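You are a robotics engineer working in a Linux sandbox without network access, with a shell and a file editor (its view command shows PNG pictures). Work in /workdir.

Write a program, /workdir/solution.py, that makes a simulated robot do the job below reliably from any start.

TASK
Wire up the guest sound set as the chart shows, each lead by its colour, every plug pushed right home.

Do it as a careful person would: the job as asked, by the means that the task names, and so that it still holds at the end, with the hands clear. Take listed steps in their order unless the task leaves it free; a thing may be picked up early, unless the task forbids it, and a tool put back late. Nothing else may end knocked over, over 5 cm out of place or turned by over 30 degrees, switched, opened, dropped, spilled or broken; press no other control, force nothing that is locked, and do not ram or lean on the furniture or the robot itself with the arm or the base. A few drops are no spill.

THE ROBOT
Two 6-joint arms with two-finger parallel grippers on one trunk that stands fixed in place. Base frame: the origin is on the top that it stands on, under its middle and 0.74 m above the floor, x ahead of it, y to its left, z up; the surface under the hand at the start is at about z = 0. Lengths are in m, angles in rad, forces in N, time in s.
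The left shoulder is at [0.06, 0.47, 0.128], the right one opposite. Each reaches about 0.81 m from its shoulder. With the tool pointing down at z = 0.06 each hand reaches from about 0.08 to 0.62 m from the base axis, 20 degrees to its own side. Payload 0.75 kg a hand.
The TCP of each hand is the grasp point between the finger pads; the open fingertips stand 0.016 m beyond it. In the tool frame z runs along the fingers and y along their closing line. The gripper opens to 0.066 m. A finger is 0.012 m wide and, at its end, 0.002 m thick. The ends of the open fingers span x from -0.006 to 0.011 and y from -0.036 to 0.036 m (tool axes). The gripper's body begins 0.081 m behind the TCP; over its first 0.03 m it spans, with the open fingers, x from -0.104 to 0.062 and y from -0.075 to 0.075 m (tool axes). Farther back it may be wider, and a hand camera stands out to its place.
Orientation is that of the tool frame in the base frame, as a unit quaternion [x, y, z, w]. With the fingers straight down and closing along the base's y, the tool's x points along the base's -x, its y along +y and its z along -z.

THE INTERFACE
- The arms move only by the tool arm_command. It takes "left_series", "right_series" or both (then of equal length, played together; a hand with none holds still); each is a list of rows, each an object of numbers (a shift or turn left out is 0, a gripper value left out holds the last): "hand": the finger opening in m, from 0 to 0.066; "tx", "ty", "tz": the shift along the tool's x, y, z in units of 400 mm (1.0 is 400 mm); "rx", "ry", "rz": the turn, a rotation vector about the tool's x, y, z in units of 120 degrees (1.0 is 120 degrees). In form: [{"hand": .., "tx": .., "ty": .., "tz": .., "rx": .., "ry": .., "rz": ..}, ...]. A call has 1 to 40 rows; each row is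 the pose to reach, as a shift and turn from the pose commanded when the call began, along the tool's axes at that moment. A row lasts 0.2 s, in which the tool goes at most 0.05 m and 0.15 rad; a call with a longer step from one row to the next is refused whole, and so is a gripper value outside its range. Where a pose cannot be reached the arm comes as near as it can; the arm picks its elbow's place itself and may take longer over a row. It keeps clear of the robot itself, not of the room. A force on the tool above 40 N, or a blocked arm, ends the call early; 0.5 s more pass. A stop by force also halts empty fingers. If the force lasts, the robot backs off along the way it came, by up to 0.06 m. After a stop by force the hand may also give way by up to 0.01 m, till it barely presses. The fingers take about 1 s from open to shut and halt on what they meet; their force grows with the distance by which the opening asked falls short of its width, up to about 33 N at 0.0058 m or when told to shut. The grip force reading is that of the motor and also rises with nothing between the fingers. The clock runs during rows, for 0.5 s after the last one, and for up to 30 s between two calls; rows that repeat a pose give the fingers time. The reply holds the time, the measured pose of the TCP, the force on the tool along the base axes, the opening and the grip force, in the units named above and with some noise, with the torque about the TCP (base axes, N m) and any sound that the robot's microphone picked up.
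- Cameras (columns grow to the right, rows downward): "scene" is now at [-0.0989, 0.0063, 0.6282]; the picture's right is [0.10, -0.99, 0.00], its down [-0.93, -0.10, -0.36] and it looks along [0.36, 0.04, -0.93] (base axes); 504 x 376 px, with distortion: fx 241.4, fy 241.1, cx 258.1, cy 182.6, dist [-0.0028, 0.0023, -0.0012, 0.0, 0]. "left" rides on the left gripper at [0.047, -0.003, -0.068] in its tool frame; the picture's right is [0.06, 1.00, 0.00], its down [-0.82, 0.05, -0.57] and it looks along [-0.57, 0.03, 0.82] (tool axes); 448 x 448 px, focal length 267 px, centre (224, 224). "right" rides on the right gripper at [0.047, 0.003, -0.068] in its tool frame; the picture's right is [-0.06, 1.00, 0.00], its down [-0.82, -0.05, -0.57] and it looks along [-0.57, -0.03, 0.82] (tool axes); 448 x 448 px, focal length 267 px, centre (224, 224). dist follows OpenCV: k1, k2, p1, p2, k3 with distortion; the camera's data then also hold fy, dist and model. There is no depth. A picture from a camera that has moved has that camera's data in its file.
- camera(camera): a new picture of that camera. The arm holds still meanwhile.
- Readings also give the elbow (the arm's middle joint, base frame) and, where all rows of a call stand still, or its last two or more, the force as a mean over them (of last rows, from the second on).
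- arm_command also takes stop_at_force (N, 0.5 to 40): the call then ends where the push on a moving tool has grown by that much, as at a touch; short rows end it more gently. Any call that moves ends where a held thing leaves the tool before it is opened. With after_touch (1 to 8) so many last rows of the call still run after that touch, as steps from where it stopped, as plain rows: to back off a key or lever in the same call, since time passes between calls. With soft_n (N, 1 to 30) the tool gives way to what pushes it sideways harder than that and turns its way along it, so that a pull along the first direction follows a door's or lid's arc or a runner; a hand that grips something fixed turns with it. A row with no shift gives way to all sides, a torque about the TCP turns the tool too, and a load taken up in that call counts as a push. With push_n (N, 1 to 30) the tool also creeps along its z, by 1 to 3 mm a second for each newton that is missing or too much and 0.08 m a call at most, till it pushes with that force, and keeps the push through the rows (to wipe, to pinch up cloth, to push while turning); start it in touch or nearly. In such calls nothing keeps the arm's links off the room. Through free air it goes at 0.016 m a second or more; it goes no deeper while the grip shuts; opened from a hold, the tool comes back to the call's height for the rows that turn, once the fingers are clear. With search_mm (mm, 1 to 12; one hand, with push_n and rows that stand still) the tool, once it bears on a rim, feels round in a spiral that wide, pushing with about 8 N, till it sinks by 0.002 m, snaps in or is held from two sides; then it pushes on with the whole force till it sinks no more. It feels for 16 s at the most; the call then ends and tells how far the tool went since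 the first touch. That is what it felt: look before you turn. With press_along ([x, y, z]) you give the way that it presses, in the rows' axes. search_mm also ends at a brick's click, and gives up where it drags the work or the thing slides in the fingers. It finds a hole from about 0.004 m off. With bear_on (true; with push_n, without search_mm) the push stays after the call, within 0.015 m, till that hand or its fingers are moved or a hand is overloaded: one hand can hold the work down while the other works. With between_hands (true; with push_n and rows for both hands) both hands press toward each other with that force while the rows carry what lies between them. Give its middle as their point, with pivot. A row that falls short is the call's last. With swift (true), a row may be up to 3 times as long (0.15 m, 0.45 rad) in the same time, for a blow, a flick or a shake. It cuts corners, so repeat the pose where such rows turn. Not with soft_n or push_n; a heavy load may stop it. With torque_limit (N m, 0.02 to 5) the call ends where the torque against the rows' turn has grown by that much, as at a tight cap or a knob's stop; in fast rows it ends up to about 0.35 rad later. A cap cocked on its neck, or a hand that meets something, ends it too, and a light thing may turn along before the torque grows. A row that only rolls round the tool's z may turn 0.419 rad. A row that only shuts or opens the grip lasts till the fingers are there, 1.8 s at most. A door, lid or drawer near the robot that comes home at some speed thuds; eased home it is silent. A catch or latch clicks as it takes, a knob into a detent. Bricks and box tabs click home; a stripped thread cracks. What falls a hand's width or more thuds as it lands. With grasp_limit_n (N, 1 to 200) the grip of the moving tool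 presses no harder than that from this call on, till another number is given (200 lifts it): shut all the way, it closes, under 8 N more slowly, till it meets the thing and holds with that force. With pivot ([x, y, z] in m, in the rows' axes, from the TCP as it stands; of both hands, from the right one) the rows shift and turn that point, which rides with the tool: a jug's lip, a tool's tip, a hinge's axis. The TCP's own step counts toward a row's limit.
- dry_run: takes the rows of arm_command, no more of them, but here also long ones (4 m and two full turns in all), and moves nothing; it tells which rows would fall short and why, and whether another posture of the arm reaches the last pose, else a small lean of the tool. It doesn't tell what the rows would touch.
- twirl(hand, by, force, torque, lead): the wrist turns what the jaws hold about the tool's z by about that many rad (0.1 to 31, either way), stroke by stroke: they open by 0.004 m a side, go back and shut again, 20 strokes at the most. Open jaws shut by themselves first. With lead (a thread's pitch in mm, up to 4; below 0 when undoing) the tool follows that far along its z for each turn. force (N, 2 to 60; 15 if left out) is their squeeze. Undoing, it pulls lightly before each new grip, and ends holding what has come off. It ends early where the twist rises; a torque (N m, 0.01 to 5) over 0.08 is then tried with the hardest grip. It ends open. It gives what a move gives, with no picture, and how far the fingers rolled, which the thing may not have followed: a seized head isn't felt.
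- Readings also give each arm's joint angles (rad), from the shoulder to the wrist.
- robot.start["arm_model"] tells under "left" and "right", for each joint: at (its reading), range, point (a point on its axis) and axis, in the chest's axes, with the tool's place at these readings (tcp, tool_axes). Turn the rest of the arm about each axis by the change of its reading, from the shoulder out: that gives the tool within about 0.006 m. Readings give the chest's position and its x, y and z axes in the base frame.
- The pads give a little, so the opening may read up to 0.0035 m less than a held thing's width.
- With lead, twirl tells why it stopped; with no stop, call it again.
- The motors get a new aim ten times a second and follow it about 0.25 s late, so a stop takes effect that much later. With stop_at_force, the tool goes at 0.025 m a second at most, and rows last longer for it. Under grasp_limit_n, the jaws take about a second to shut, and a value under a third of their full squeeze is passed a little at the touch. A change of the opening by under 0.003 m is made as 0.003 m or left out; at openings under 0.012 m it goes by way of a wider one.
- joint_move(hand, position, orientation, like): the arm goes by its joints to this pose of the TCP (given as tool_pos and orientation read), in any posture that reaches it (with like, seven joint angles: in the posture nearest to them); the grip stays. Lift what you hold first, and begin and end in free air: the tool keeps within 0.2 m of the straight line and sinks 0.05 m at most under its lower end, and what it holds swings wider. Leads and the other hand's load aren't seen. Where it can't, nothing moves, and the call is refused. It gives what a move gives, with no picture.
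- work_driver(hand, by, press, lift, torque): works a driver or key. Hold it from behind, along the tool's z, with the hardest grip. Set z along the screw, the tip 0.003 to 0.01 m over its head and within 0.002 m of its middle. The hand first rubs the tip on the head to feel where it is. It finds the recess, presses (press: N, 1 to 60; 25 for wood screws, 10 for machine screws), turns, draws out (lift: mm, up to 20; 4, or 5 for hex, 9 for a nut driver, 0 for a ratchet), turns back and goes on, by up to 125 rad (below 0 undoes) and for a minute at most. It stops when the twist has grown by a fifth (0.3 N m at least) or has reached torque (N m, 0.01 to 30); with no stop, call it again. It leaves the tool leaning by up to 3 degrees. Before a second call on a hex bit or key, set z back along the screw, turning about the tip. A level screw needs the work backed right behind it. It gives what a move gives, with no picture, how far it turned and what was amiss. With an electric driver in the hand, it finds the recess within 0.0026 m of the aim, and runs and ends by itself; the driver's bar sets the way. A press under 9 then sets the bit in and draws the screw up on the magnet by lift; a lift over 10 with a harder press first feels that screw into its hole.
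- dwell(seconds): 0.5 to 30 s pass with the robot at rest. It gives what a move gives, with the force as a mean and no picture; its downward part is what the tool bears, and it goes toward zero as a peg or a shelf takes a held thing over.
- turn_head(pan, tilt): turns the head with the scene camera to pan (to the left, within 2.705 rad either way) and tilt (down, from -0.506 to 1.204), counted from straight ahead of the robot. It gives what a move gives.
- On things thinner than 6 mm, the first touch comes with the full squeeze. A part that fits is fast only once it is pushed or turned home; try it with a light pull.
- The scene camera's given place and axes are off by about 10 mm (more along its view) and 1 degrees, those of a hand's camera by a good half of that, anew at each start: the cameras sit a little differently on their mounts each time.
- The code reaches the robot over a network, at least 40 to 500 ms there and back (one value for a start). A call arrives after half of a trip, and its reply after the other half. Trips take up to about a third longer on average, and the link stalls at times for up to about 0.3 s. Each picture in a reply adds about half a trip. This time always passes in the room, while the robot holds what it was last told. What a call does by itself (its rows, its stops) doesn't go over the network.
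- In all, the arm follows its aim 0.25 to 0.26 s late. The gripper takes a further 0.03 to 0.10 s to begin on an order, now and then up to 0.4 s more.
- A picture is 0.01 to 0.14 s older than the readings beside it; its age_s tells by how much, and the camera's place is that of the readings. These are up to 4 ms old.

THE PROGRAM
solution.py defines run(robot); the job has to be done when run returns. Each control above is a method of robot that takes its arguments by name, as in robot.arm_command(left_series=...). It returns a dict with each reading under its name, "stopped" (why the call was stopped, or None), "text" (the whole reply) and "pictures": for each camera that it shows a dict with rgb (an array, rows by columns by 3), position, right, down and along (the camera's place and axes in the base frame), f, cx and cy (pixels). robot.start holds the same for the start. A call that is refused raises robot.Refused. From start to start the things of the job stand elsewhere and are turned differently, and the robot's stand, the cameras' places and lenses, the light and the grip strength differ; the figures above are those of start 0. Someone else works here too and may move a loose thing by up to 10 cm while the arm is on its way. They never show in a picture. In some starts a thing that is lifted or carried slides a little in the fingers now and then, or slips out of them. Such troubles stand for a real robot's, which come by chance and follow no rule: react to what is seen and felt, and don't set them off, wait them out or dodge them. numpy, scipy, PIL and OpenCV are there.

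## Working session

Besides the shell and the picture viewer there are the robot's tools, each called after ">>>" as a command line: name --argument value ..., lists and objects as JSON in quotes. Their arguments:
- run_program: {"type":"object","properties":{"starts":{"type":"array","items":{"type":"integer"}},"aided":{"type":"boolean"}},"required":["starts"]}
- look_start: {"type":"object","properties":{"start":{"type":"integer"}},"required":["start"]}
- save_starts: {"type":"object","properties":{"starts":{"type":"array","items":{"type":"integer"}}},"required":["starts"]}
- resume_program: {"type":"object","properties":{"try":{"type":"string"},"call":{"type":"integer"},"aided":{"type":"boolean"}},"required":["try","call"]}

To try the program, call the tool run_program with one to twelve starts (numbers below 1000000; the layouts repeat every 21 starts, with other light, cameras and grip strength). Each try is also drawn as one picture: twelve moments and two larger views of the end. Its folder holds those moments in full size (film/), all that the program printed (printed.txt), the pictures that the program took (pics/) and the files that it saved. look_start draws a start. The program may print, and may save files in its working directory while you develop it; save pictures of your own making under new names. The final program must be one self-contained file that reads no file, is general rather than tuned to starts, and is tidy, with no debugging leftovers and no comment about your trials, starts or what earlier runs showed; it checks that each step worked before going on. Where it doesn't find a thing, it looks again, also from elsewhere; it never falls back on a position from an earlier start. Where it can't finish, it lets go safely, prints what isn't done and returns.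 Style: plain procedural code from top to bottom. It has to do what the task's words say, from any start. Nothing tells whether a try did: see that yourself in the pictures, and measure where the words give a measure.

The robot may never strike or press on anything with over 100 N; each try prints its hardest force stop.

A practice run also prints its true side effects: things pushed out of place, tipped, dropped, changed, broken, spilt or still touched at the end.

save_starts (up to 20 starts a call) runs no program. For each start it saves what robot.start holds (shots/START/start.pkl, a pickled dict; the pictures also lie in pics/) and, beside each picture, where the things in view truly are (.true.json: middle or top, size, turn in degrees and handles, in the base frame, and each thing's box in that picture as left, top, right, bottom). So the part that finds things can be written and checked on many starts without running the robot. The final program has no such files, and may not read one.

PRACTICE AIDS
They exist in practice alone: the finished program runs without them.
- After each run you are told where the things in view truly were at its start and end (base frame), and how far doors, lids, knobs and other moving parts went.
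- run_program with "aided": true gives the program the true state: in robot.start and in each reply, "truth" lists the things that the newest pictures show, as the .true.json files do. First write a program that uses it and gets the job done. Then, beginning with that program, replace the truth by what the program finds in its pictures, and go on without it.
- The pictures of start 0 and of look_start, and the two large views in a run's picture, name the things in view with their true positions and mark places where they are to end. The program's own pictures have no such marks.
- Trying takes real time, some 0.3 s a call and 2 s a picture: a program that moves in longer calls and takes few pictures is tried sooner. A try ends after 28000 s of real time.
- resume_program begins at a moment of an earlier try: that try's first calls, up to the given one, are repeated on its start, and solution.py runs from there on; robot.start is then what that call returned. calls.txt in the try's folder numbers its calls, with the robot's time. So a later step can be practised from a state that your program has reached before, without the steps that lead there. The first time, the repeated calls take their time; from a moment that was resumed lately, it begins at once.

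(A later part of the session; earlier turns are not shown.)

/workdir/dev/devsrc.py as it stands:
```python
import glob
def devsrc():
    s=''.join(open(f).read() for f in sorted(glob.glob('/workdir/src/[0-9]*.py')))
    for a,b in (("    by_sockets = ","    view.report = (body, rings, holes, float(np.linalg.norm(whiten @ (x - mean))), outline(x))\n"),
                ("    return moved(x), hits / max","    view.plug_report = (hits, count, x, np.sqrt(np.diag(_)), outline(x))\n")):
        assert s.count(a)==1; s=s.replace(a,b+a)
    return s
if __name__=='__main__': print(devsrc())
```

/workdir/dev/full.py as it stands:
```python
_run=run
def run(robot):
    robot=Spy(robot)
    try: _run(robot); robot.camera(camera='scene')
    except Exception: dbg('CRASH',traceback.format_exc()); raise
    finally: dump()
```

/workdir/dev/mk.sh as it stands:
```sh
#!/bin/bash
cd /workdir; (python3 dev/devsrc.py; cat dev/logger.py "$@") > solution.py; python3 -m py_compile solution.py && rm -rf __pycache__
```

```bash
cd /workdir && cat src/55_scene.py src/57_chart.py src/60_room.py src/70_boxes.py
```

```text
# ---------------------------------------------------------------- the head's camera

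def scene_view(bot):
    view = make_view(bot.robot.camera(camera="scene")["pictures"]["scene"])
    view.wood = table_colour(view)
    return view


def paint_share(view, paint):
    """How surely each pixel has a box's paint, judged against the table's colour and brightness."""
    change, light = chroma(view.smooth) - view.wood, view.smooth.sum(2) + 1
    table = sample(light, world_pixels(view, table_grid((0.1, -0.3), (0.3, 0.35), 0.0, 0.005)))
    bright = np.log(light / np.median(table))
    ramp = lambda value, low, high: np.clip((value - low) / (high - low), 0, 1)
    share = {"green": ramp(change @ [-0.9, -0.45], 0.12, 0.35), "orange": ramp(change @ [0.5, -0.85], 0.15, 0.4),
             "black": ramp(bright, -0.45, -0.85) * ramp(change @ [-0.9, -0.45], 0.35, 0.12),
             "grey": ramp(change @ [-0.45, 0.89], 0.07, 0.17) * ramp(bright, -0.9, -0.6)}[paint]
    share = cv2.morphologyEx(share.astype(np.float32), cv2.MORPH_OPEN, np.ones((2, 2), np.uint8))
    return cv2.morphologyEx(share, cv2.MORPH_CLOSE, np.ones((5, 5), np.uint8))


def find_box(view, box, right, left):
    """A box's x, y and heading in the head's picture, with y between right and left; or None."""
    share, w, h = paint_share(view, box.paint), box.width / 2, box.height
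    across, steps = np.arange(0.005 - w, w, 0.01), np.linspace(0.1, 0.9, 4)
    inside = np.array([[s * BOX_DEPTH, y, h] for s in steps for y in across]
                      + [[0.0, y, s * h] for s in steps[:3] for y in across])
    outside = np.array([[-0.01, y, 0.0] for y in np.linspace(-w, w, 7)]
                       + [[s * BOX_DEPTH, side * (w + 0.01), 0.0] for s in steps for side in (1, -1)])
    grid, best = table_grid((0.2, right), (0.5, left), 0.0, 0.007).reshape(-1, 1, 3), (0.0, None)
    for heading in np.radians(np.arange(-40, 41, 8)):
        at = lambda points: sample(share, world_pixels(view, grid + points @ turn(UP * heading).T))
        score = at(inside).mean(1) - np.minimum(at(outside), at(outside + h * UP)).mean(1)
        best = max(best, (score.max(), np.r_[grid[score.argmax(), 0, :2], heading]), key=lambda pair: pair[0])
    if best[0] < 0.35:
        return None

    def outline(x):
        p, R = box_pose(x)
        return box_outline(box, view.R.T @ R, view.R.T @ (p - view.p))[:1]

    spread = np.array([0.006, 0.01, 0.12])
    start = search_outline(view, edge_grain(np.sqrt(view.smooth), 0 * share), outline, best[1], np.diag(spread ** 2), 2000)[0]
    return fit_outline(view, outline, [(view.smooth, False, 6, 1.0)], start, lambda x: (x - best[1]) / spread, (2, 2, 1))[0]


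def find_boxes(bot, view):
    """The boxes' places by name. The two pale boxes are told apart by the end of the row at which they stand."""
    places = {name: find_box(view, box, -0.45, 0.55) for name, box in bot.boxes.items() if box.paint != "grey"}
    if any(place is None for place in places.values()):
        return None
    ys = [place[1] for place in places.values()]
    places["jingle player"] = find_box(view, bot.boxes["jingle player"], max(ys) + 0.05, max(ys) + 0.27)
    places["field recorder"] = find_box(view, bot.boxes["field recorder"], min(ys) - 0.27, min(ys) - 0.05)
    return None if any(place is None for place in places.values()) else places


# ---------------------------------------------------------------- the chart

def chart_lines(bot, view):
    """The colour, against the paper, of the line that hangs from each socket on the chart; or None.

    The chart draws the boxes as panels in the order of BOXES. The green and the orange one give its place and scale.
    """
    front = box_pose(bot.state[bot.boxes["audio interface"].slots])[0]
    y, z = np.meshgrid(np.arange(0.45, -0.45, -0.002), np.arange(0.3, 0.02, -0.002))
    uv = world_pixels(view, front + np.dstack([np.full_like(y, 0.2), y, z]))
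    shares = [sample(paint_share(view, paint), uv) for paint in ("green", "orange")]
    green, orange = (2 * cv2.GaussianBlur(share, (0, 0), 7, sigmaY=12) - cv2.blur(share, (61, 81)) for share in shares)
    pairs = np.minimum(green, np.roll(cv2.dilate(orange, np.ones((9, 41))), -100, axis=1)) * (z > 0.11)
    row, column = np.unravel_index(pairs.argmax(), pairs.shape)
    if pairs[row, column] < 0.4:
        return None
    grid = np.dstack(np.indices(z.shape)[::-1]).astype(float)
    left, right = (np.average(grid, (0, 1), share * np.all(np.abs(grid - [column + step, row]) < [wide, 32], axis=2))
                   for share, step, wide in zip(shares, (0, 100), (20, 36)))
    across = (right - left) / 2
    aside, down = np.meshgrid(np.linspace(-0.09, 0.09, 7), np.linspace(0.62, 0.85, 6))

    def strip(place):
        at = (left + right) / 2 + (place + aside)[..., None] * across + down[..., None] * across[::-1] * [-1, 1]
        return chroma(sample(view.smooth, sample(np.float32(uv), at))).mean(0)

    paper = np.median(np.vstack([strip(-1.33), strip(1.33)]), axis=0)
    return [max(strip(place) - paper, key=np.linalg.norm) for place in CHART_SOCKETS]


def read_chart(bot):
    """One job for each plug. On each side the small boxes come first, from the outside in, and then the interface's
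    sockets, from the middle out, so that no cord is wound round another."""
    sockets = [(box, *socket) for box in bot.boxes.values() for socket in box.sockets]
    places = [socket_pose(bot, box, y)[0][1] - bot.state[bot.boxes["audio interface"].slots][1] for box, _, y, _ in sockets]
    for pan, tilt in HEAD_POSES:
        bot.robot.turn_head(pan=pan, tilt=tilt)
        leads = {colour: [] for colour in COLOURS}
        for k, line in enumerate(chart_lines(bot, scene_view(bot)) or []):
            leads[min(COLOURS, key=lambda colour: abs(wrap(heading_of(line) - COLOURS[colour].ink)))].append(k)
        if all(len(ends) == 2 and sockets[ends[0]][3] == sockets[ends[1]][3] for ends in leads.values()):
            break
    else:
        raise Trouble("the chart cannot be read")
    jobs = []
    for colour, ends in leads.items():
        side = places[ends[0]] + places[ends[1]]
        for k in ends:
            box, label, y, kind = sockets[k]
            order = (side < 0, len(box.sockets), abs(y), -abs(places[k]))
            jobs.append(SimpleNamespace(colour=colour, box=box, label=label, y=y, kind=KINDS[kind], order=order,
                                        arm=bot.arms["left" if side > 0 else "right"],
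                                        slack=0.0, laid=[], failed=[], shoves=0, inside=False, home=False))
    return sorted(jobs, key=lambda job: job.order)


# ---------------------------------------------------------------- keeping clear

def block(low, high, pitch):
    steps = [np.linspace(a, b, int(np.ceil((b - a) / pitch)) + 1) for a, b in zip(low, high)]
    return np.stack(np.meshgrid(*steps), -1).reshape(-1, 3)


def hand_points(gap):
    """Points on the fingers, the gripper's body, its camera and the wrist, in the tool frame."""
    depth = np.arange(0.0, 0.098, 0.004)[:, None]
    x = 0.0007 - 0.365 * depth + np.linspace(0, 1, 4) * (0.0103 + 0.565 * depth)
    fingers = [np.dstack(np.broadcast_arrays(x, side * (gap / 2 + 0.002 + 0.42 * depth), 0.016 - depth)).reshape(-1, 3)
               for side in (1, -1)]
    return np.vstack(fingers + [block((-0.104, -0.075, -0.111), (0.062, 0.075, -0.081), 0.03),
                                block((0.03, -0.025, -0.1), (0.075, 0.025, -0.05), 0.025),
                                block((-0.04, -0.04, -0.2), (0.04, 0.04, -0.12), 0.04)])


def plug_points(kind):
    return block((-BARREL, -kind.across[0], -kind.across[1]), (kind.pin, *kind.across), 0.02)


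def arm_points(arm, gap):
    """Points on the hand and on the plug that it holds."""
    held = [] if arm.held is None else [plug_points(arm.job.kind) @ arm.held[1].T + arm.held[0]]
    return np.vstack([hand_points(gap)] + held)


def room(bot, points):
    """How far the nearest of these points stays from the boxes, the plugs in them, the pole and the arms' feet."""
    x, y, z = points.T
    least = min((np.hypot(x, y) - np.interp(z, [0.058, 0.062, 0.1, 0.11], [0.05, 0.04, 0.04, 0.026])).min(),
                (np.hypot(x - 0.06, np.abs(y) - 0.47) - np.interp(z, [0.02, 0.03], [0.105, 0.07])).min())
    blocks = [(box_pose(bot.state[box.slots]), (front, -box.width / 2, -1.0), (BOX_DEPTH, box.width / 2, top))
              for box in bot.boxes.values() for front, top in ((0.0, box.height), (0.04, 0.08))]
    blocks += [(socket_pose(bot, job.box, job.y), (-0.05, -0.009, -1.0), (0.0, 0.009, 0.007)) for job in bot.jobs if job.inside]
    for (p, R), low, high in blocks:
        local = (points - p) @ R
        beyond = np.maximum(low - local, local - high)
        least = min(least, (np.linalg.norm(np.maximum(beyond, 0), axis=1) + np.minimum(beyond.max(1), 0)).min())
    return least


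def elbow_in(arm, q, more=0.0):
    """The left upper arm must not swing far out to the side, where the wall is."""
    return arm.side < 0 or 0.3 * np.sin(-q[1]) * np.sin(q[0]) + 0.057 * abs(np.cos(q[0])) < ELBOW_ROOM + more


def posture(arm, pose):
    """Joint angles for a pose, or None."""
    away = heading_of(pose[0] - arm.point[0])
    roll = wrap(heading_of(pose[1][:, 1]) - np.pi / 2 - away)
    q = inverse(arm, *pose, np.array([-away * arm.side, 0.1, 1.8, 0.0, 1.2, roll * arm.side]))
    return q if q is not None and elbow_in(arm, q) else None


def room_at(bot, pose, points):
    return room(bot, pose[0] + points @ pose[1].T)


def fits(bot, arm, pose, points, margin):
    return room_at(bot, pose, points) >= margin and posture(arm, pose) is not None


def passable(bot, arm, q, poses, points, margin):
    path = joint_path(arm, q, poses, 0.015)
    return path is not None and all((elbow_in(arm, step, 0.005) or not elbow_in(arm, q))
                                    and room_at(bot, forward(arm, step), points) >= margin for step in path)


def ways_out(bot, arm, q, points, height):
    """Joint angles in the open, at least this high, to which a straight way leads from q."""
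    p, R = forward(arm, q)[:2]
    rise, found = max(0.0, height - p[2]), []
    margin = min(0.008, room_at(bot, (p, R), points) - 0.002)
    upright = tool_axes(heading_of(R[:, 1]) - np.pi / 2, -0.17)
    top, ahead, inward = p + rise * UP, level(0.0), level(-arm.side * np.pi / 2)
    for pose in ((top, R), (p - rise * R[:, 2], R), (top - 0.02 * ahead, R), (top, upright),
                 (top + 0.025 * unit(p * [1, 1, 0]), R), (top - 0.02 * ahead + 0.03 * inward, upright),
                 (top + 0.04 * ahead + 0.04 * inward, upright), (top + 0.08 * inward, upright)):
        if len(found) < 2 and room_at(bot, pose, points) >= 0.012 and passable(bot, arm, q, [pose], points, margin):
            found.append(joint_path(arm, q, [pose])[-1])
    return found


def find_route(bot, arm, goal, points, heights):
    """Poses that lead up, across and down to the goal with everything clear; or None."""
    start, end = true_joints(bot, arm), posture(arm, goal)
    for height in heights:
        for up in ways_out(bot, arm, start, points, height):
            for down in ways_out(bot, arm, end, points, height):
                first, last = forward(arm, up)[:2], forward(arm, down)[:2]
                middle = np.clip((first[0] + last[0]) / 2, [0.18, -0.25, height], [0.25, 0.25, height])
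                neutral = [[(p, tool_axes(heading_of(p - arm.point[0]), 0.0))]
                           for p in (middle, np.array([0.2, 0.15 * arm.side, height]))]
                for via in [[], [(middle, first[1])], [(middle, last[1])]] + neutral:
                    if passable(bot, arm, up, via + [last], points, 0.01):
                        return [first] + via + [last, goal]
    return None


def travel(bot, arm, goals, grip, margin=0.01):
    """Goes to the first of the goals that has room and a free way; returns it, or None. With no grip, it carries a plug."""
    points = arm_points(arm, arm.gap if grip is None else grip)
    for goal in goals:
        route = fits(bot, arm, goal, points, margin) and find_route(bot, arm, goal, points, TRAVEL_HEIGHTS[grip is None])
        if route:
            if not move(bot, arm, route, grip, wait=1):
                raise Trouble("the %s arm was stopped on its way" % arm.name)
            return goal
    return None


def park(bot, arm):
    goal = np.array([0.3, 0.42 * arm.side, 0.26]), tool_axes(0.0, 0.0)
    if np.linalg.norm(tool_pose(bot, arm)[0] - goal[0]) > 0.03 and travel(bot, arm, [goal], 0.04) is None:
        raise Trouble("the %s hand has no free way" % arm.name)


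def leanings(tilts, leans):
    """Pairs of tilt and lean in radians; the earlier in their lists, the sooner."""
    pairs = sorted((i + j, j, tilt, side * lean) for i, tilt in enumerate(tilts) for j, lean in enumerate(leans)
                   for side in ((1, -1) if lean else (1,)))
    return [np.radians(pair[2:]) for pair in pairs]


# ---------------------------------------------------------------- the boxes

def calibrate_hand(bot, arm):
    """Finds how the hand's camera sits on its mount, and its colour cast, over the bare table."""
    for x, y, heading in ((0.2, 0.22, -0.6), (0.22, 0.15, -1.2), (0.24, 0.28, -0.2)):
        travel(bot, arm, [(np.array([x, y * arm.side, 0.15]), tool_axes(heading * arm.side, -0.1))], 0.034)
        view = make_view(bot.robot.camera(camera=arm.name)["pictures"][arm.name])
        given = arm.R.T @ (view.p - arm.p), arm.R.T @ view.R
        arm.mount, arm.wood = fit_mount(view, given, arm.gap), table_colour(view)
        if arm.mount is not None:
            return
    arm.mount = given


def spot_boxes(bot):
    """The boxes' places as the head sees them, with both arms out of its way."""
    for arm in bot.arms.values():
        park(bot, arm)
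    for pan, tilt in HEAD_POSES:
        bot.robot.turn_head(pan=pan, tilt=tilt)
        places = find_boxes(bot, scene_view(bot))
        if places is not None:
            return places
    raise Trouble("the five boxes are not to be seen")


def survey(bot, arm, box, y=0.0):
    """Measures a box with the empty hand's camera; if it is not where it was, the head looks for it first."""
    for back, up, again in ((0.05, 0.07, False), (0.07, 0.12, False), (0.07, 0.1, True), (0.09, 0.09, False)):
        if again:
            set_box(bot, box, spot_boxes(bot)[box.name] + bot.scene_shift, [0.01, 0.01, 0.05])
        p, R = socket_pose(bot, box, y)
        poses = [(p + R @ [-back, -aside * arm.side, up + rise],
                  tool_axes(heading_of(R[:, 0]) + 7 * aside * arm.side, tilt, lean))
                 for rise in (0.0, 0.03) for aside in (0.0, 0.03, 0.06) for tilt, lean in leanings((8, 0, -7), (0, 10))]
        if travel(bot, arm, poses, 0.06) is not None:
            view = look(bot, arm)
            if see_box(bot, arm, view, box, 30000):
                return view
            loosen(bot, box.slots, [0.012, 0.012, 0.06])
    raise Trouble("the %s is not to be found" % box.name)


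def seat(bot, arm, box):
    """Slides a box back against the rail with the fingertips, so that it stands firm when a plug is pushed in.

    If it then stands askew, it is pushed again nearer to the corner that stands out.
    """
    ahead, gap = level(0.0), 0.045
    for aside in (0.0, 0.01, 0.016):
        p, R = box_pose(bot.state[box.slots])
        if aside and abs(R[1, 0]) < 0.07:
            break
        front = p + aside * np.sign(R[1, 0]) * R[:, 1] - (0.012 + 0.03 * abs(R[1, 0])) * ahead
        axes = [tool_axes(0.0, tilt, lean) for tilt, lean in leanings((26, 22), (0, 7, 14, 21))]
        poses = [(front + UP * (height + gap / 2 * abs(tool[2, 1])) - tool @ PAD, tool)
                 for height in (0.024, 0.046) for tool in axes]
        if travel(bot, arm, poses, gap, 0.002) is not None:
            thrust(bot, arm, tool_pose(bot, arm), PAD, ahead, 0.008, 0.15, box.push)
            end, tool = tool_pose(bot, arm)
            set_box(bot, box, [(end + tool @ FINGER[1])[0], p[1], 0.0], [0.004, 0.01, 0.07])
            shift(bot, arm, 0.012 * UP - 0.018 * ahead)
            survey(bot, arm, box)
    box.seated_at = bot.state[box.slots]


def is_seated(bot, box):
    return box.seated_at is not None and np.all(np.abs(bot.state[box.slots] - box.seated_at) < [0.018, 0.03, 0.1])


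def prepare(bot):
    """Finds the boxes, reads the chart, has each arm learn its camera and its own errors, and seats the boxes."""
    places = spot_boxes(bot)
    for name, box in bot.boxes.items():
        set_box(bot, box, places[name], [0.007, 0.008, 0.045])
    for axis in (12, 13):
        bot.cov[axis::3, axis::3] += 0.013 ** 2
    bot.jobs, bot.scene_shift = read_chart(bot), np.zeros(3)
    for arm, names in zip(bot.arms.values(), (("mic preamp", "audio interface", "jingle player"),
                                              ("headphone amp", "field recorder"))):
        calibrate_hand(bot, arm)
        for name in names:
            survey(bot, arm, bot.boxes[name])
            bot.scene_shift += (bot.state[bot.boxes[name].slots] - places[name]) * [1, 1, 0] / len(places)
        for name in names:
            seat(bot, arm, bot.boxes[name])
        park(bot, arm)
```

```bash
cd /workdir && cat src/80_pick.py src/85_insert.py
```

```text
# ---------------------------------------------------------------- taking a plug

def tool_for(pose, held):
    """The tool's pose that puts a held plug at this pose."""
    R = pose[1] @ held[1].T
    return pose[0] - R @ held[0], R


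def held_pose(bot, arm):
    p, R = tool_pose(bot, arm)
    return p + R @ arm.held[0], R @ arm.held[1]


def backed_off(pose, by):
    return pose[0] - by * pose[1][:, 2], pose[1]


def settle(bot, arm, pose):
    for _ in range(3):
        if not move(bot, arm, [pose], step=0.015):
            raise Trouble("the %s hand met something" % arm.name)
        if np.linalg.norm(tool_pose(bot, arm)[0] - pose[0]) < 0.0012 or arm.force[2] > 9:
            return


def seek(bot, arm, job, near):
    """Looks over the table, from one place after another, for a plug of the lead; takes the one nearest to a point."""
    front = box_pose(bot.state[bot.boxes["audio interface"].slots])[0]
    for k, (back, aside, heading) in enumerate(LOOKOUTS):
        poses = [(front + [-back + ahead, (aside - inward) * arm.side, 0.16], tool_axes(np.radians(heading * arm.side), -0.3))
                 for ahead in (0.0, 0.04) for inward in (0.0, 0.04)]
        if travel(bot, arm, poses, 0.066) is None:
            continue
        view = bot.overview = look(bot, arm)
        found = find_plugs(bot, view, job.colour, job.kind, (0.0, view.p[1] - 0.3), (front[0], view.p[1] + 0.3))
        fitted = [fit_lying(view, job.colour, job.kind, pose, 0.003) for score, pose in found if score > (0.65 if k else 0.85)]
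        if any(fitted):
            return min(filter(None, fitted), key=lambda pose: np.linalg.norm(pose[0] - BARREL / 2 * pose[1][:, 0] - near))
    raise Trouble("no loose %s plug is to be seen" % job.colour)


def cords_round(view, job, pose):
    """Places round a lying plug, in its frame, at which another cord or plug shows, on the table or raised."""
    own = np.zeros(view.rgb.shape[:2], np.float32)
    for part in (plug_corners(pose, job.kind, 0.001), corners(pose, [-0.08, -0.004, -0.004], [-BARREL, 0.004, 0.002])):
        cover(view, own, (part - view.p) @ view.R)
    share = np.max([colour_share(view, colour) * (1 - own * (colour == job.colour)) for colour in COLOURS], axis=0)
    grid = table_grid((-0.07, -0.025), (0.04, 0.025), -job.kind.across[1], 0.001)
    seen = [sample(share, world_pixels(view, pose[0] + (grid + height * UP) @ pose[1].T)) for height in (0.003, 0.009)]
    return grid[np.max(seen, axis=0) > 0.6]


def within(cords, back, front, aside):
    return cords[(cords[:, 0] > back) & (cords[:, 0] < front) & (np.abs(cords[:, 1]) < aside)]


def grasp_pose(pose, kind, grasp):
    """The tool's pose with its fingers astride a lying plug and their lowest corner a little above the table."""
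    pitch = pose[1][2, 0] - np.clip(pose[1][2, 0], -0.09, 0.09)
    R = tool_axes(heading_of(pose[1][:, 0]) + grasp.turn, grasp.tilt + pitch * np.cos(grasp.turn), grasp.lean)
    drop = 0.005 * abs(R[2, 0]) + (grasp.gap / 2 + 0.002) * abs(R[2, 1])
    depth = (kind.across[1] - grasp.floor - drop) / -R[2, 2]
    return pose[0] + grasp.station * pose[1][:, 0] + depth * R[:, 2] - R @ PAD, R


def plan_grasp(bot, arm, kind, pose, cords, failed):
    """The plainest grasp that has room and pinches no cord. Only a firm one serves to plug in; the others, to move the plug."""
    grasps, crossed = [], len(within(cords, -0.045, kind.pin, 0.002)) > 8
    over_cords = 0.006 if kind.flat else kind.across[1] - 0.0012
    for station, spare in product((-0.019, -0.023, -0.015, -0.01, -0.005, -0.038, -0.046, -0.054), (0.014, 0.01, 0.006)):
        gap = spare + (2 * kind.across[0] if station > -BARREL else 0.006)
        fouled = len(within(cords, station - 0.009, station + 0.006, gap / 2 + 0.002))
        for (tilt, floor), lean, back in product(((15, 0.0003), (22, 0.0003), (8, 0.0003), (3, over_cords), (-12, 0.0003)),
                                                 (0, 6, -6, 12, -12, 18, -18, 25, -25), (0, 1)):
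            pinched = 0 if floor > 0.002 and not crossed else fouled
            pinched += 60 * sum(abs(station - old.station) < 0.006 and floor <= old.floor for old in failed)
            firm = -0.025 < station < -0.012 and tilt > 5 and not back and pinched < 10
            cost = (abs(station + 0.019) * 100 + (0.014 - spare) * (150 if lean == 0 else -50) + abs(lean) * 0.3
                    + abs(tilt - 15) * 0.15 + 4 * (not firm) + 8 * back + 1.5 * np.sqrt(pinched))
            if station > -BARREL or (tilt > 10 and not back):
                grasps.append((cost, SimpleNamespace(station=station, gap=gap, tilt=np.radians(tilt), lean=np.radians(lean),
                                                     floor=floor, turn=np.pi * back, firm=firm)))
    points = {gap: hand_points(gap) for gap in {grasp.gap for _, grasp in grasps}}
    for _, grasp in sorted(grasps, key=lambda pair: pair[0]):
        goal = grasp_pose(pose, kind, grasp)
        if all(fits(bot, arm, backed_off(goal, by), points[grasp.gap], 0.003) for by in (0.0, 0.04)):
            return grasp
    raise Trouble("the fingers have no room round the plug")


def see_held(arm, view):
    """Measures how the plug lies in the fingers, and hides it from the search for the box."""
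    kind, (eye, axes) = arm.job.kind, arm.mount
    near, hidden = (axes.T @ (arm.held[0] - eye), axes.T @ arm.held[1]), finger_mask(view, arm.mount, arm.gap, 1)
    for spread in ([0.02, 0.06, 0.03, 0.002, 0.001, 0.002], [0.04, 0.2, 0.06, 0.007, 0.001, 0.004]):
        (t, R), share = fit_plug(view, arm.job.colour, kind, near, np.array(spread), hidden)
        if share > 0.85:
            break
    if share < 0.6 or arm.gap < EMPTY_GAP:
        raise Trouble("the %s plug is not in the fingers" % arm.job.colour)
    arm.held = eye + axes @ t, axes @ R
    cover(view, view.hidden, plug_corners((t, R), kind, 0.002))
    cover(view, view.hidden, corners((t, R), np.r_[0.0, np.negative(kind.hole)], np.r_[kind.pin + 0.0005, kind.hole]))


def pad_on_plug(arm):
    return arm.held[1].T @ (PAD - arm.held[0])


def holds_well(arm, slack=0.0):
    """Whether the pads lie squarely on the barrel's rear half, so that the plug can be pushed home."""
    station, _, height = pad_on_plug(arm)
    tilt, ahead = np.arcsin(arm.held[1][2, 0]), arm.held[1][0, 0] < 0
    return (ahead and -0.028 - slack < station < -0.0115 + slack and height < -0.0018 + slack + arm.job.slack
            and 0.08 - 30 * slack < tilt < 0.5 + 30 * slack and arm.gap < 2 * arm.job.kind.across[0] + 0.001)


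def close_on(bot, arm, job, pose, force=200):
    """Shuts the fingers on a plug that lies at this pose between them."""
    p, R = tool_pose(bot, arm)
    along = unit(R.T @ pose[1][:, 0] * [1, 0, 1])
    side = np.array([0.0, -np.sign(along[0]), 0.0])
    arm.job, arm.held = job, (R.T @ (pose[0] - p) * [1, 0, 1], np.column_stack([along, side, np.cross(along, side)]))
    set_grip(bot, arm, 0.0, force)
    if arm.gap < EMPTY_GAP:
        raise Trouble("the fingers missed the %s plug" % job.colour)


def let_go(bot, arm):
    """Opens the fingers a little and draws them up off the plug."""
    set_grip(bot, arm, min(0.066, max(arm.gap, 0.012) + 0.009))
    arm.held = arm.job = None
    p, R = tool_pose(bot, arm)
    move(bot, arm, [backed_off((p, R), 0.022)], step=0.012)


def lift(bot, arm, pose, station, cords):
    """Lifts the plug off the table; from under a cord it is first drawn out lengthwise."""
    (p, R), kind = tool_pose(bot, arm), arm.job.kind
    ways, over = [[backed_off((p, R), 0.025)]], within(cords, -BARREL - RELIEF, kind.pin, 0.002)[:, 0]
    if len(over) > 8:
        length = over.min() - kind.pin - 0.015 if over.mean() > station else over.max() + BARREL + RELIEF + 0.01
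        free = p + 0.002 * UP + length * level(heading_of(pose[1][:, 0])), R
        ways.insert(0, [(p + 0.002 * UP, R), free, backed_off(free, 0.025)])
    way = next((way for way in ways if passable(bot, arm, true_joints(bot, arm), way, arm_points(arm, arm.gap), 0.0)), ways[-1])
    if not move(bot, arm, way, step=0.012):
        raise Trouble("the %s plug did not come up" % arm.job.colour)


def grab(bot, arm, job, pose):
    """Steers the fingers down round a lying plug, shuts them and lifts it; tells whether it is fit to be plugged in.

    Where the fingers catch a cord along with the plug, they let go again. A grasp counts as failed till the plug is up.
    """
    cords, grasp = np.zeros((0, 3)), None
    for height, slip in ((0.04, 0.004), (0.012, 0.002)):
        last, grasp = grasp, plan_grasp(bot, arm, job.kind, pose, cords, job.failed)
        goal = grasp_pose(pose, job.kind, grasp)
        if last is None or last.turn != grasp.turn:
            if travel(bot, arm, [backed_off(goal, 0.04)], grasp.gap, 0.003) is None:
                raise Trouble("the %s hand has no free way to the %s plug" % (arm.name, job.colour))
        if last is not None:
            move(bot, arm, [backed_off(goal, by) for by in (0.03, height)], max(grasp.gap, 0.018))
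        view = look(bot, arm)
        pose = fit_lying(view, job.colour, job.kind, pose, slip)
        if pose is None or pose[0][2] > 0.75 * SOCKET_HEIGHT:
            raise Trouble("no loose %s plug lies where one was seen" % job.colour)
        if last is None:
            cords = cords_round(view, job, pose)
    if grasp.gap < 0.018:
        set_grip(bot, arm, grasp.gap)
    job.failed.append(grasp)
    settle(bot, arm, grasp_pose(pose, job.kind, grasp))
    close_on(bot, arm, job, pose, 200 if grasp.firm else 12)
    if arm.gap > (2 * job.kind.across[0] - 0.0001 if grasp.station > -BARREL else 0.0085) and len(job.failed) < 3:
        let_go(bot, arm)
        return False
    lift(bot, arm, pose, grasp.station, cords)
    job.failed.clear()
    if not grasp.firm:
        return False
    see_held(arm, look(bot, arm))
    if holds_well(arm):
        return True
    job.slack = min(0.003, job.slack + 0.001)
    return False


def clear_spots(bot, arm, kind, near):
    """Poses for a plug on the bare table, well off the boxes, the best first.

    A good one is bare and near, has not been tried, and leaves a plugged-in cord slack, should the fingers be in its loop.
    """
    view = bot.overview
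    taken = np.maximum(np.max([colour_share(view, colour) for colour in COLOURS], axis=0), 0.05 * view.hidden)
    front = min(bot.state[box.slots][0] for box in bot.boxes.values())
    centres = table_grid((0.12, near[0][1] - 0.15), (front - 0.06, near[0][1] + 0.15), 0.003, 0.015).reshape(-1, 3)
    anchors = [socket_pose(bot, job.box, job.y)[0] for job in bot.jobs
               if job.inside and job.arm is arm and job.colour != arm.job.colour]
    tried = sum(np.exp(-((centres - place) ** 2).sum(1) / 0.06 ** 2) for place in arm.job.laid)
    zone, spots = block((-0.045, -0.022, 0.0), (kind.pin, 0.022, 0.0), 0.003), []
    for heading in np.radians([0, -45, -90]) * arm.side:
        uv = world_pixels(view, centres[:, None] + zone @ turn(UP * heading).T)
        span = sum(np.linalg.norm(centres - BARREL * level(heading) - anchor, axis=1) for anchor in anchors)
        cost = (30 * np.where(in_picture(view, uv), sample(taken, uv), 0.05).mean(1)
                + 8 * np.linalg.norm(centres - near[0], axis=1) + 0.4 * abs(wrap(heading - heading_of(near[1][:, 0])))
                + tried + 50 * np.maximum(0, span - SLACK_CORD))
        spots += [(price, centre, heading) for price, centre in zip(cost, centres)]
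    spots.sort(key=lambda spot: spot[0])
    return [(centre * [1, 1, 0] + kind.across[1] * UP, turn(UP * heading)) for _, centre, heading in spots[:150]]


def put_down(bot, arm):
    """Lays the held plug on a bare part of the table and lets go; returns its place there."""
    kind, points = arm.job.kind, hand_points(0.035)

    def over(spot):
        p, R = tool_for(spot, arm.held)
        heading = heading_of(R[:, 1]) - np.pi / 2
        tilt = np.arcsin(R[:, 2] @ level(heading))
        kept = np.clip(tilt, -0.2, 0.45)
        return p + (0.012 + 0.04 * abs(tilt - kept)) * UP, tool_axes(heading, kept)

    goals = (goal for goal in map(over, clear_spots(bot, arm, kind, held_pose(bot, arm)))
             if all(fits(bot, arm, backed_off(goal, by), points, 0.012) for by in (0.0, 0.025)))
    travel(bot, arm, goals, None, 0.004)
    p, R = tool_pose(bot, arm)
    lowest = min(((plug_points(kind) @ arm.held[1].T + arm.held[0]) @ R.T)[:, 2].min(), (FINGER @ R.T)[:, 2].min())
    shift(bot, arm, UP * (0.001 - lowest - p[2]), step=0.01, stop_at_force=12.0)
    place = held_pose(bot, arm)[0]
    arm.job.laid.append(place)
    let_go(bot, arm)
    return place


def take(bot, arm, job):
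    """Ends with a plug of the job's lead held well; one that cannot be taken so is first moved to a better place.

    A cord may have drawn aside the box that has the lead's other end, so that box is measured anew.
    """
    for other in bot.jobs:
        if other.inside and other.colour == job.colour and other.arm is arm:
            survey(bot, arm, other.box, other.y)
    near = np.array([2.0, 0.0, 0.0])
    for _ in range(6):
        pose = seek(bot, arm, job, near)
        if grab(bot, arm, job, pose):
            return
        near = pose[0] if arm.held is None else put_down(bot, arm)
    raise Trouble("the %s plug cannot be taken squarely" % job.colour)


# ---------------------------------------------------------------- plugging in

def held_tip(arm):
    return arm.held[0] + arm.job.kind.pin * arm.held[1][:, 0]


def tool_at(bot, arm, job, depth):
    """The tool's pose that puts the held plug's tip this deep into its socket. A very small turn is not worth making."""
    (p, R), axes = socket_pose(bot, job.box, job.y), tool_pose(bot, arm)[1]
    wanted = R @ turn([job.roll, 0.0, 0.0]) @ arm.held[1].T
    axes = axes if np.linalg.norm(turn_of(wanted @ axes.T)) < 0.014 else wanted
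    return p + depth * R[:, 0] - axes @ held_tip(arm), axes


def tip_of(bot, arm, job):
    """Where the held plug's tip is in its socket's frame."""
    (p, R), (socket, axes) = tool_pose(bot, arm), socket_pose(bot, job.box, job.y)
    return axes.T @ (p + R @ held_tip(arm) - socket)


def watch(bot, arm, job):
    """Measures plug and socket in one picture."""
    view = look(bot, arm)
    see_held(arm, view)
    if not see_box(bot, arm, view, job.box):
        loosen(bot, job.box.slots, [0.01, 0.01, 0.05])
        if not see_box(bot, arm, view, job.box, 30000):
            raise Trouble("the %s is not where it was" % job.box.name)


def bring(bot, arm, job):
    """Carries the plug to just before its socket; rolls it about its axis if the arm needs the room."""
    points = hand_points(arm.gap + 0.009)
    for job.roll in np.radians((0,) if job.kind.flat else (0, 8, -8, 16, -16, 24, -24)):
        if fits(bot, arm, tool_at(bot, arm, job, job.kind.pin), points, 0.002):
            if travel(bot, arm, [tool_at(bot, arm, job, -0.025)], None, 0.004) is not None:
                break
    else:
        raise Trouble("the %s plug has no free way to the %s" % (job.colour, job.box.name))
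    watch(bot, arm, job)
    if not is_seated(bot, job.box):
        raise Trouble("the %s has been moved" % job.box.name)


def step_to(bot, arm, job, depth):
    move(bot, arm, [tool_at(bot, arm, job, depth)], step=0.012)


def steer(bot, arm, job):
    """Brings the tip onto the socket's mouth. It always goes forward, since joints that turn back land less exactly."""
    for k in range(12):
        if not holds_well(arm, 0.0012):
            raise Trouble("the %s plug has slid in the fingers" % job.colour)
        depth = tip_of(bot, arm, job)[0]
        if depth > -0.0015:
            step_to(bot, arm, job, -0.014)
            depth = tip_of(bot, arm, job)[0]
        step_to(bot, arm, job, depth + max(0.0012, -0.5 * depth - 0.0005))
        watch(bot, arm, job)
        tip = tip_of(bot, arm, job)
        if tip[0] > -0.006 and np.hypot(*tip[1:]) < 0.0007 + 0.00015 * k:
            return
    raise Trouble("the %s plug does not come onto its socket" % job.colour)


def push_in(bot, arm, job, most, mouth):
    """Pushes the held plug along its socket's axis; tells whether it snapped home."""
    way = socket_pose(bot, job.box, job.y)[1][:, 0]
    far = job.kind.pin + min(0.005, -0.01 - pad_on_plug(arm)[0])
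    return thrust(bot, arm, tool_at(bot, arm, job, 0.0), held_tip(arm), way, 0.0025, far, most, mouth)


def insert(bot, arm, job):
    """Plugs the held plug in, as far as the grip on its barrel can push it, and lets go."""
    bring(bot, arm, job)
    for _ in range(4):
        steer(bot, arm, job)
        for _ in range(3):
            job.inside = True
            if push_in(bot, arm, job, 24, MOUTH):
                return let_go(bot, arm)
            view = look(bot, arm)
            see_held(arm, view)
            see_box(bot, arm, view, job.box)
            depth = tip_of(bot, arm, job)[0]
            job.inside = depth > MOUTH
            if not job.inside or not holds_well(arm):
                break
        if depth > 0.5 * job.kind.pin:
            return let_go(bot, arm)
        step_to(bot, arm, job, -0.012)
        job.inside = False
        watch(bot, arm, job)
    raise Trouble("the %s plug does not enter the %s" % (job.colour, job.box.name))


def shove(bot, arm, job):
    """Pushes home a plug that stands out: shut on the strain relief, the fingers bear on the barrel's back."""
    (p, R), heading = job.pose, heading_of(socket_pose(bot, job.box, job.y)[1][:, 0])
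    axes = [tool_axes(heading, *angles) for angles in leanings((20, 26), (0, 8, 16, 24))]
    goals = [(p - 0.0385 * R[:, 0] + 0.0065 * tool[:, 2] - tool @ PAD, tool) for tool in axes]
    ends = (backed_off(goal, 0.015) for goal in goals if posture(arm, (goal[0] + job.out * R[:, 0], goal[1])) is not None)
    above = travel(bot, arm, ends, 0.02, 0.002)
    if above is None:
        raise Trouble("the %s hand has no free way to the %s" % (arm.name, job.box.name))
    settle(bot, arm, backed_off(above, -0.015))
    close_on(bot, arm, job, job.pose)
    job.roll = turn_of(socket_pose(bot, job.box, job.y)[1].T @ held_pose(bot, arm)[1])[0]
    push_in(bot, arm, job, 30, -np.inf)
    job.shoves += 1
    let_go(bot, arm)


def inspect(bot, arm, job):
    """Looks at a socket and notes whether its plug is in it, and how far that still stands out."""
    view = survey(bot, arm, job.box, job.y)
    p, R = socket_pose(bot, job.box, job.y)
    for out, spread in ((0.002, [0.02, 0.02, 0.02, 0.004, 0.0005, 0.0003]),
                        (job.kind.pin / 2, [0.05, 0.06, 0.05, 0.3 * job.kind.pin, 0.001, 0.001])):
        near = view.R.T @ (p - out * R[:, 0] - view.p), view.R.T @ R
        (t, axes), share = fit_plug(view, job.colour, job.kind, near, np.array(spread), view.hidden)
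        if share > 0.85:
            break
    job.pose = view.p + view.R @ t, view.R @ axes
    job.inside, job.out = share > 0.6, (p - job.pose[0]) @ R[:, 0]
    job.home = job.inside and job.out < job.kind.home + 0.0003 * min(2, job.shoves)
```

```bash
cd /workdir && dev/mk.sh dev/full.py && wc -l solution.py && python3 -c "
for l in (1,14,16,6,4,0,2,3,5,7,9,12): print(l, [n for n in range(5000+l*37,5100+l*37) if n%21==l][0])"
```

```text
1637 solution.py
1 5041
14 5537
16 5602
6 5235
4 5149
0 5019
2 5084
3 5127
5 5192
7 5278
9 5343
12 5451
```

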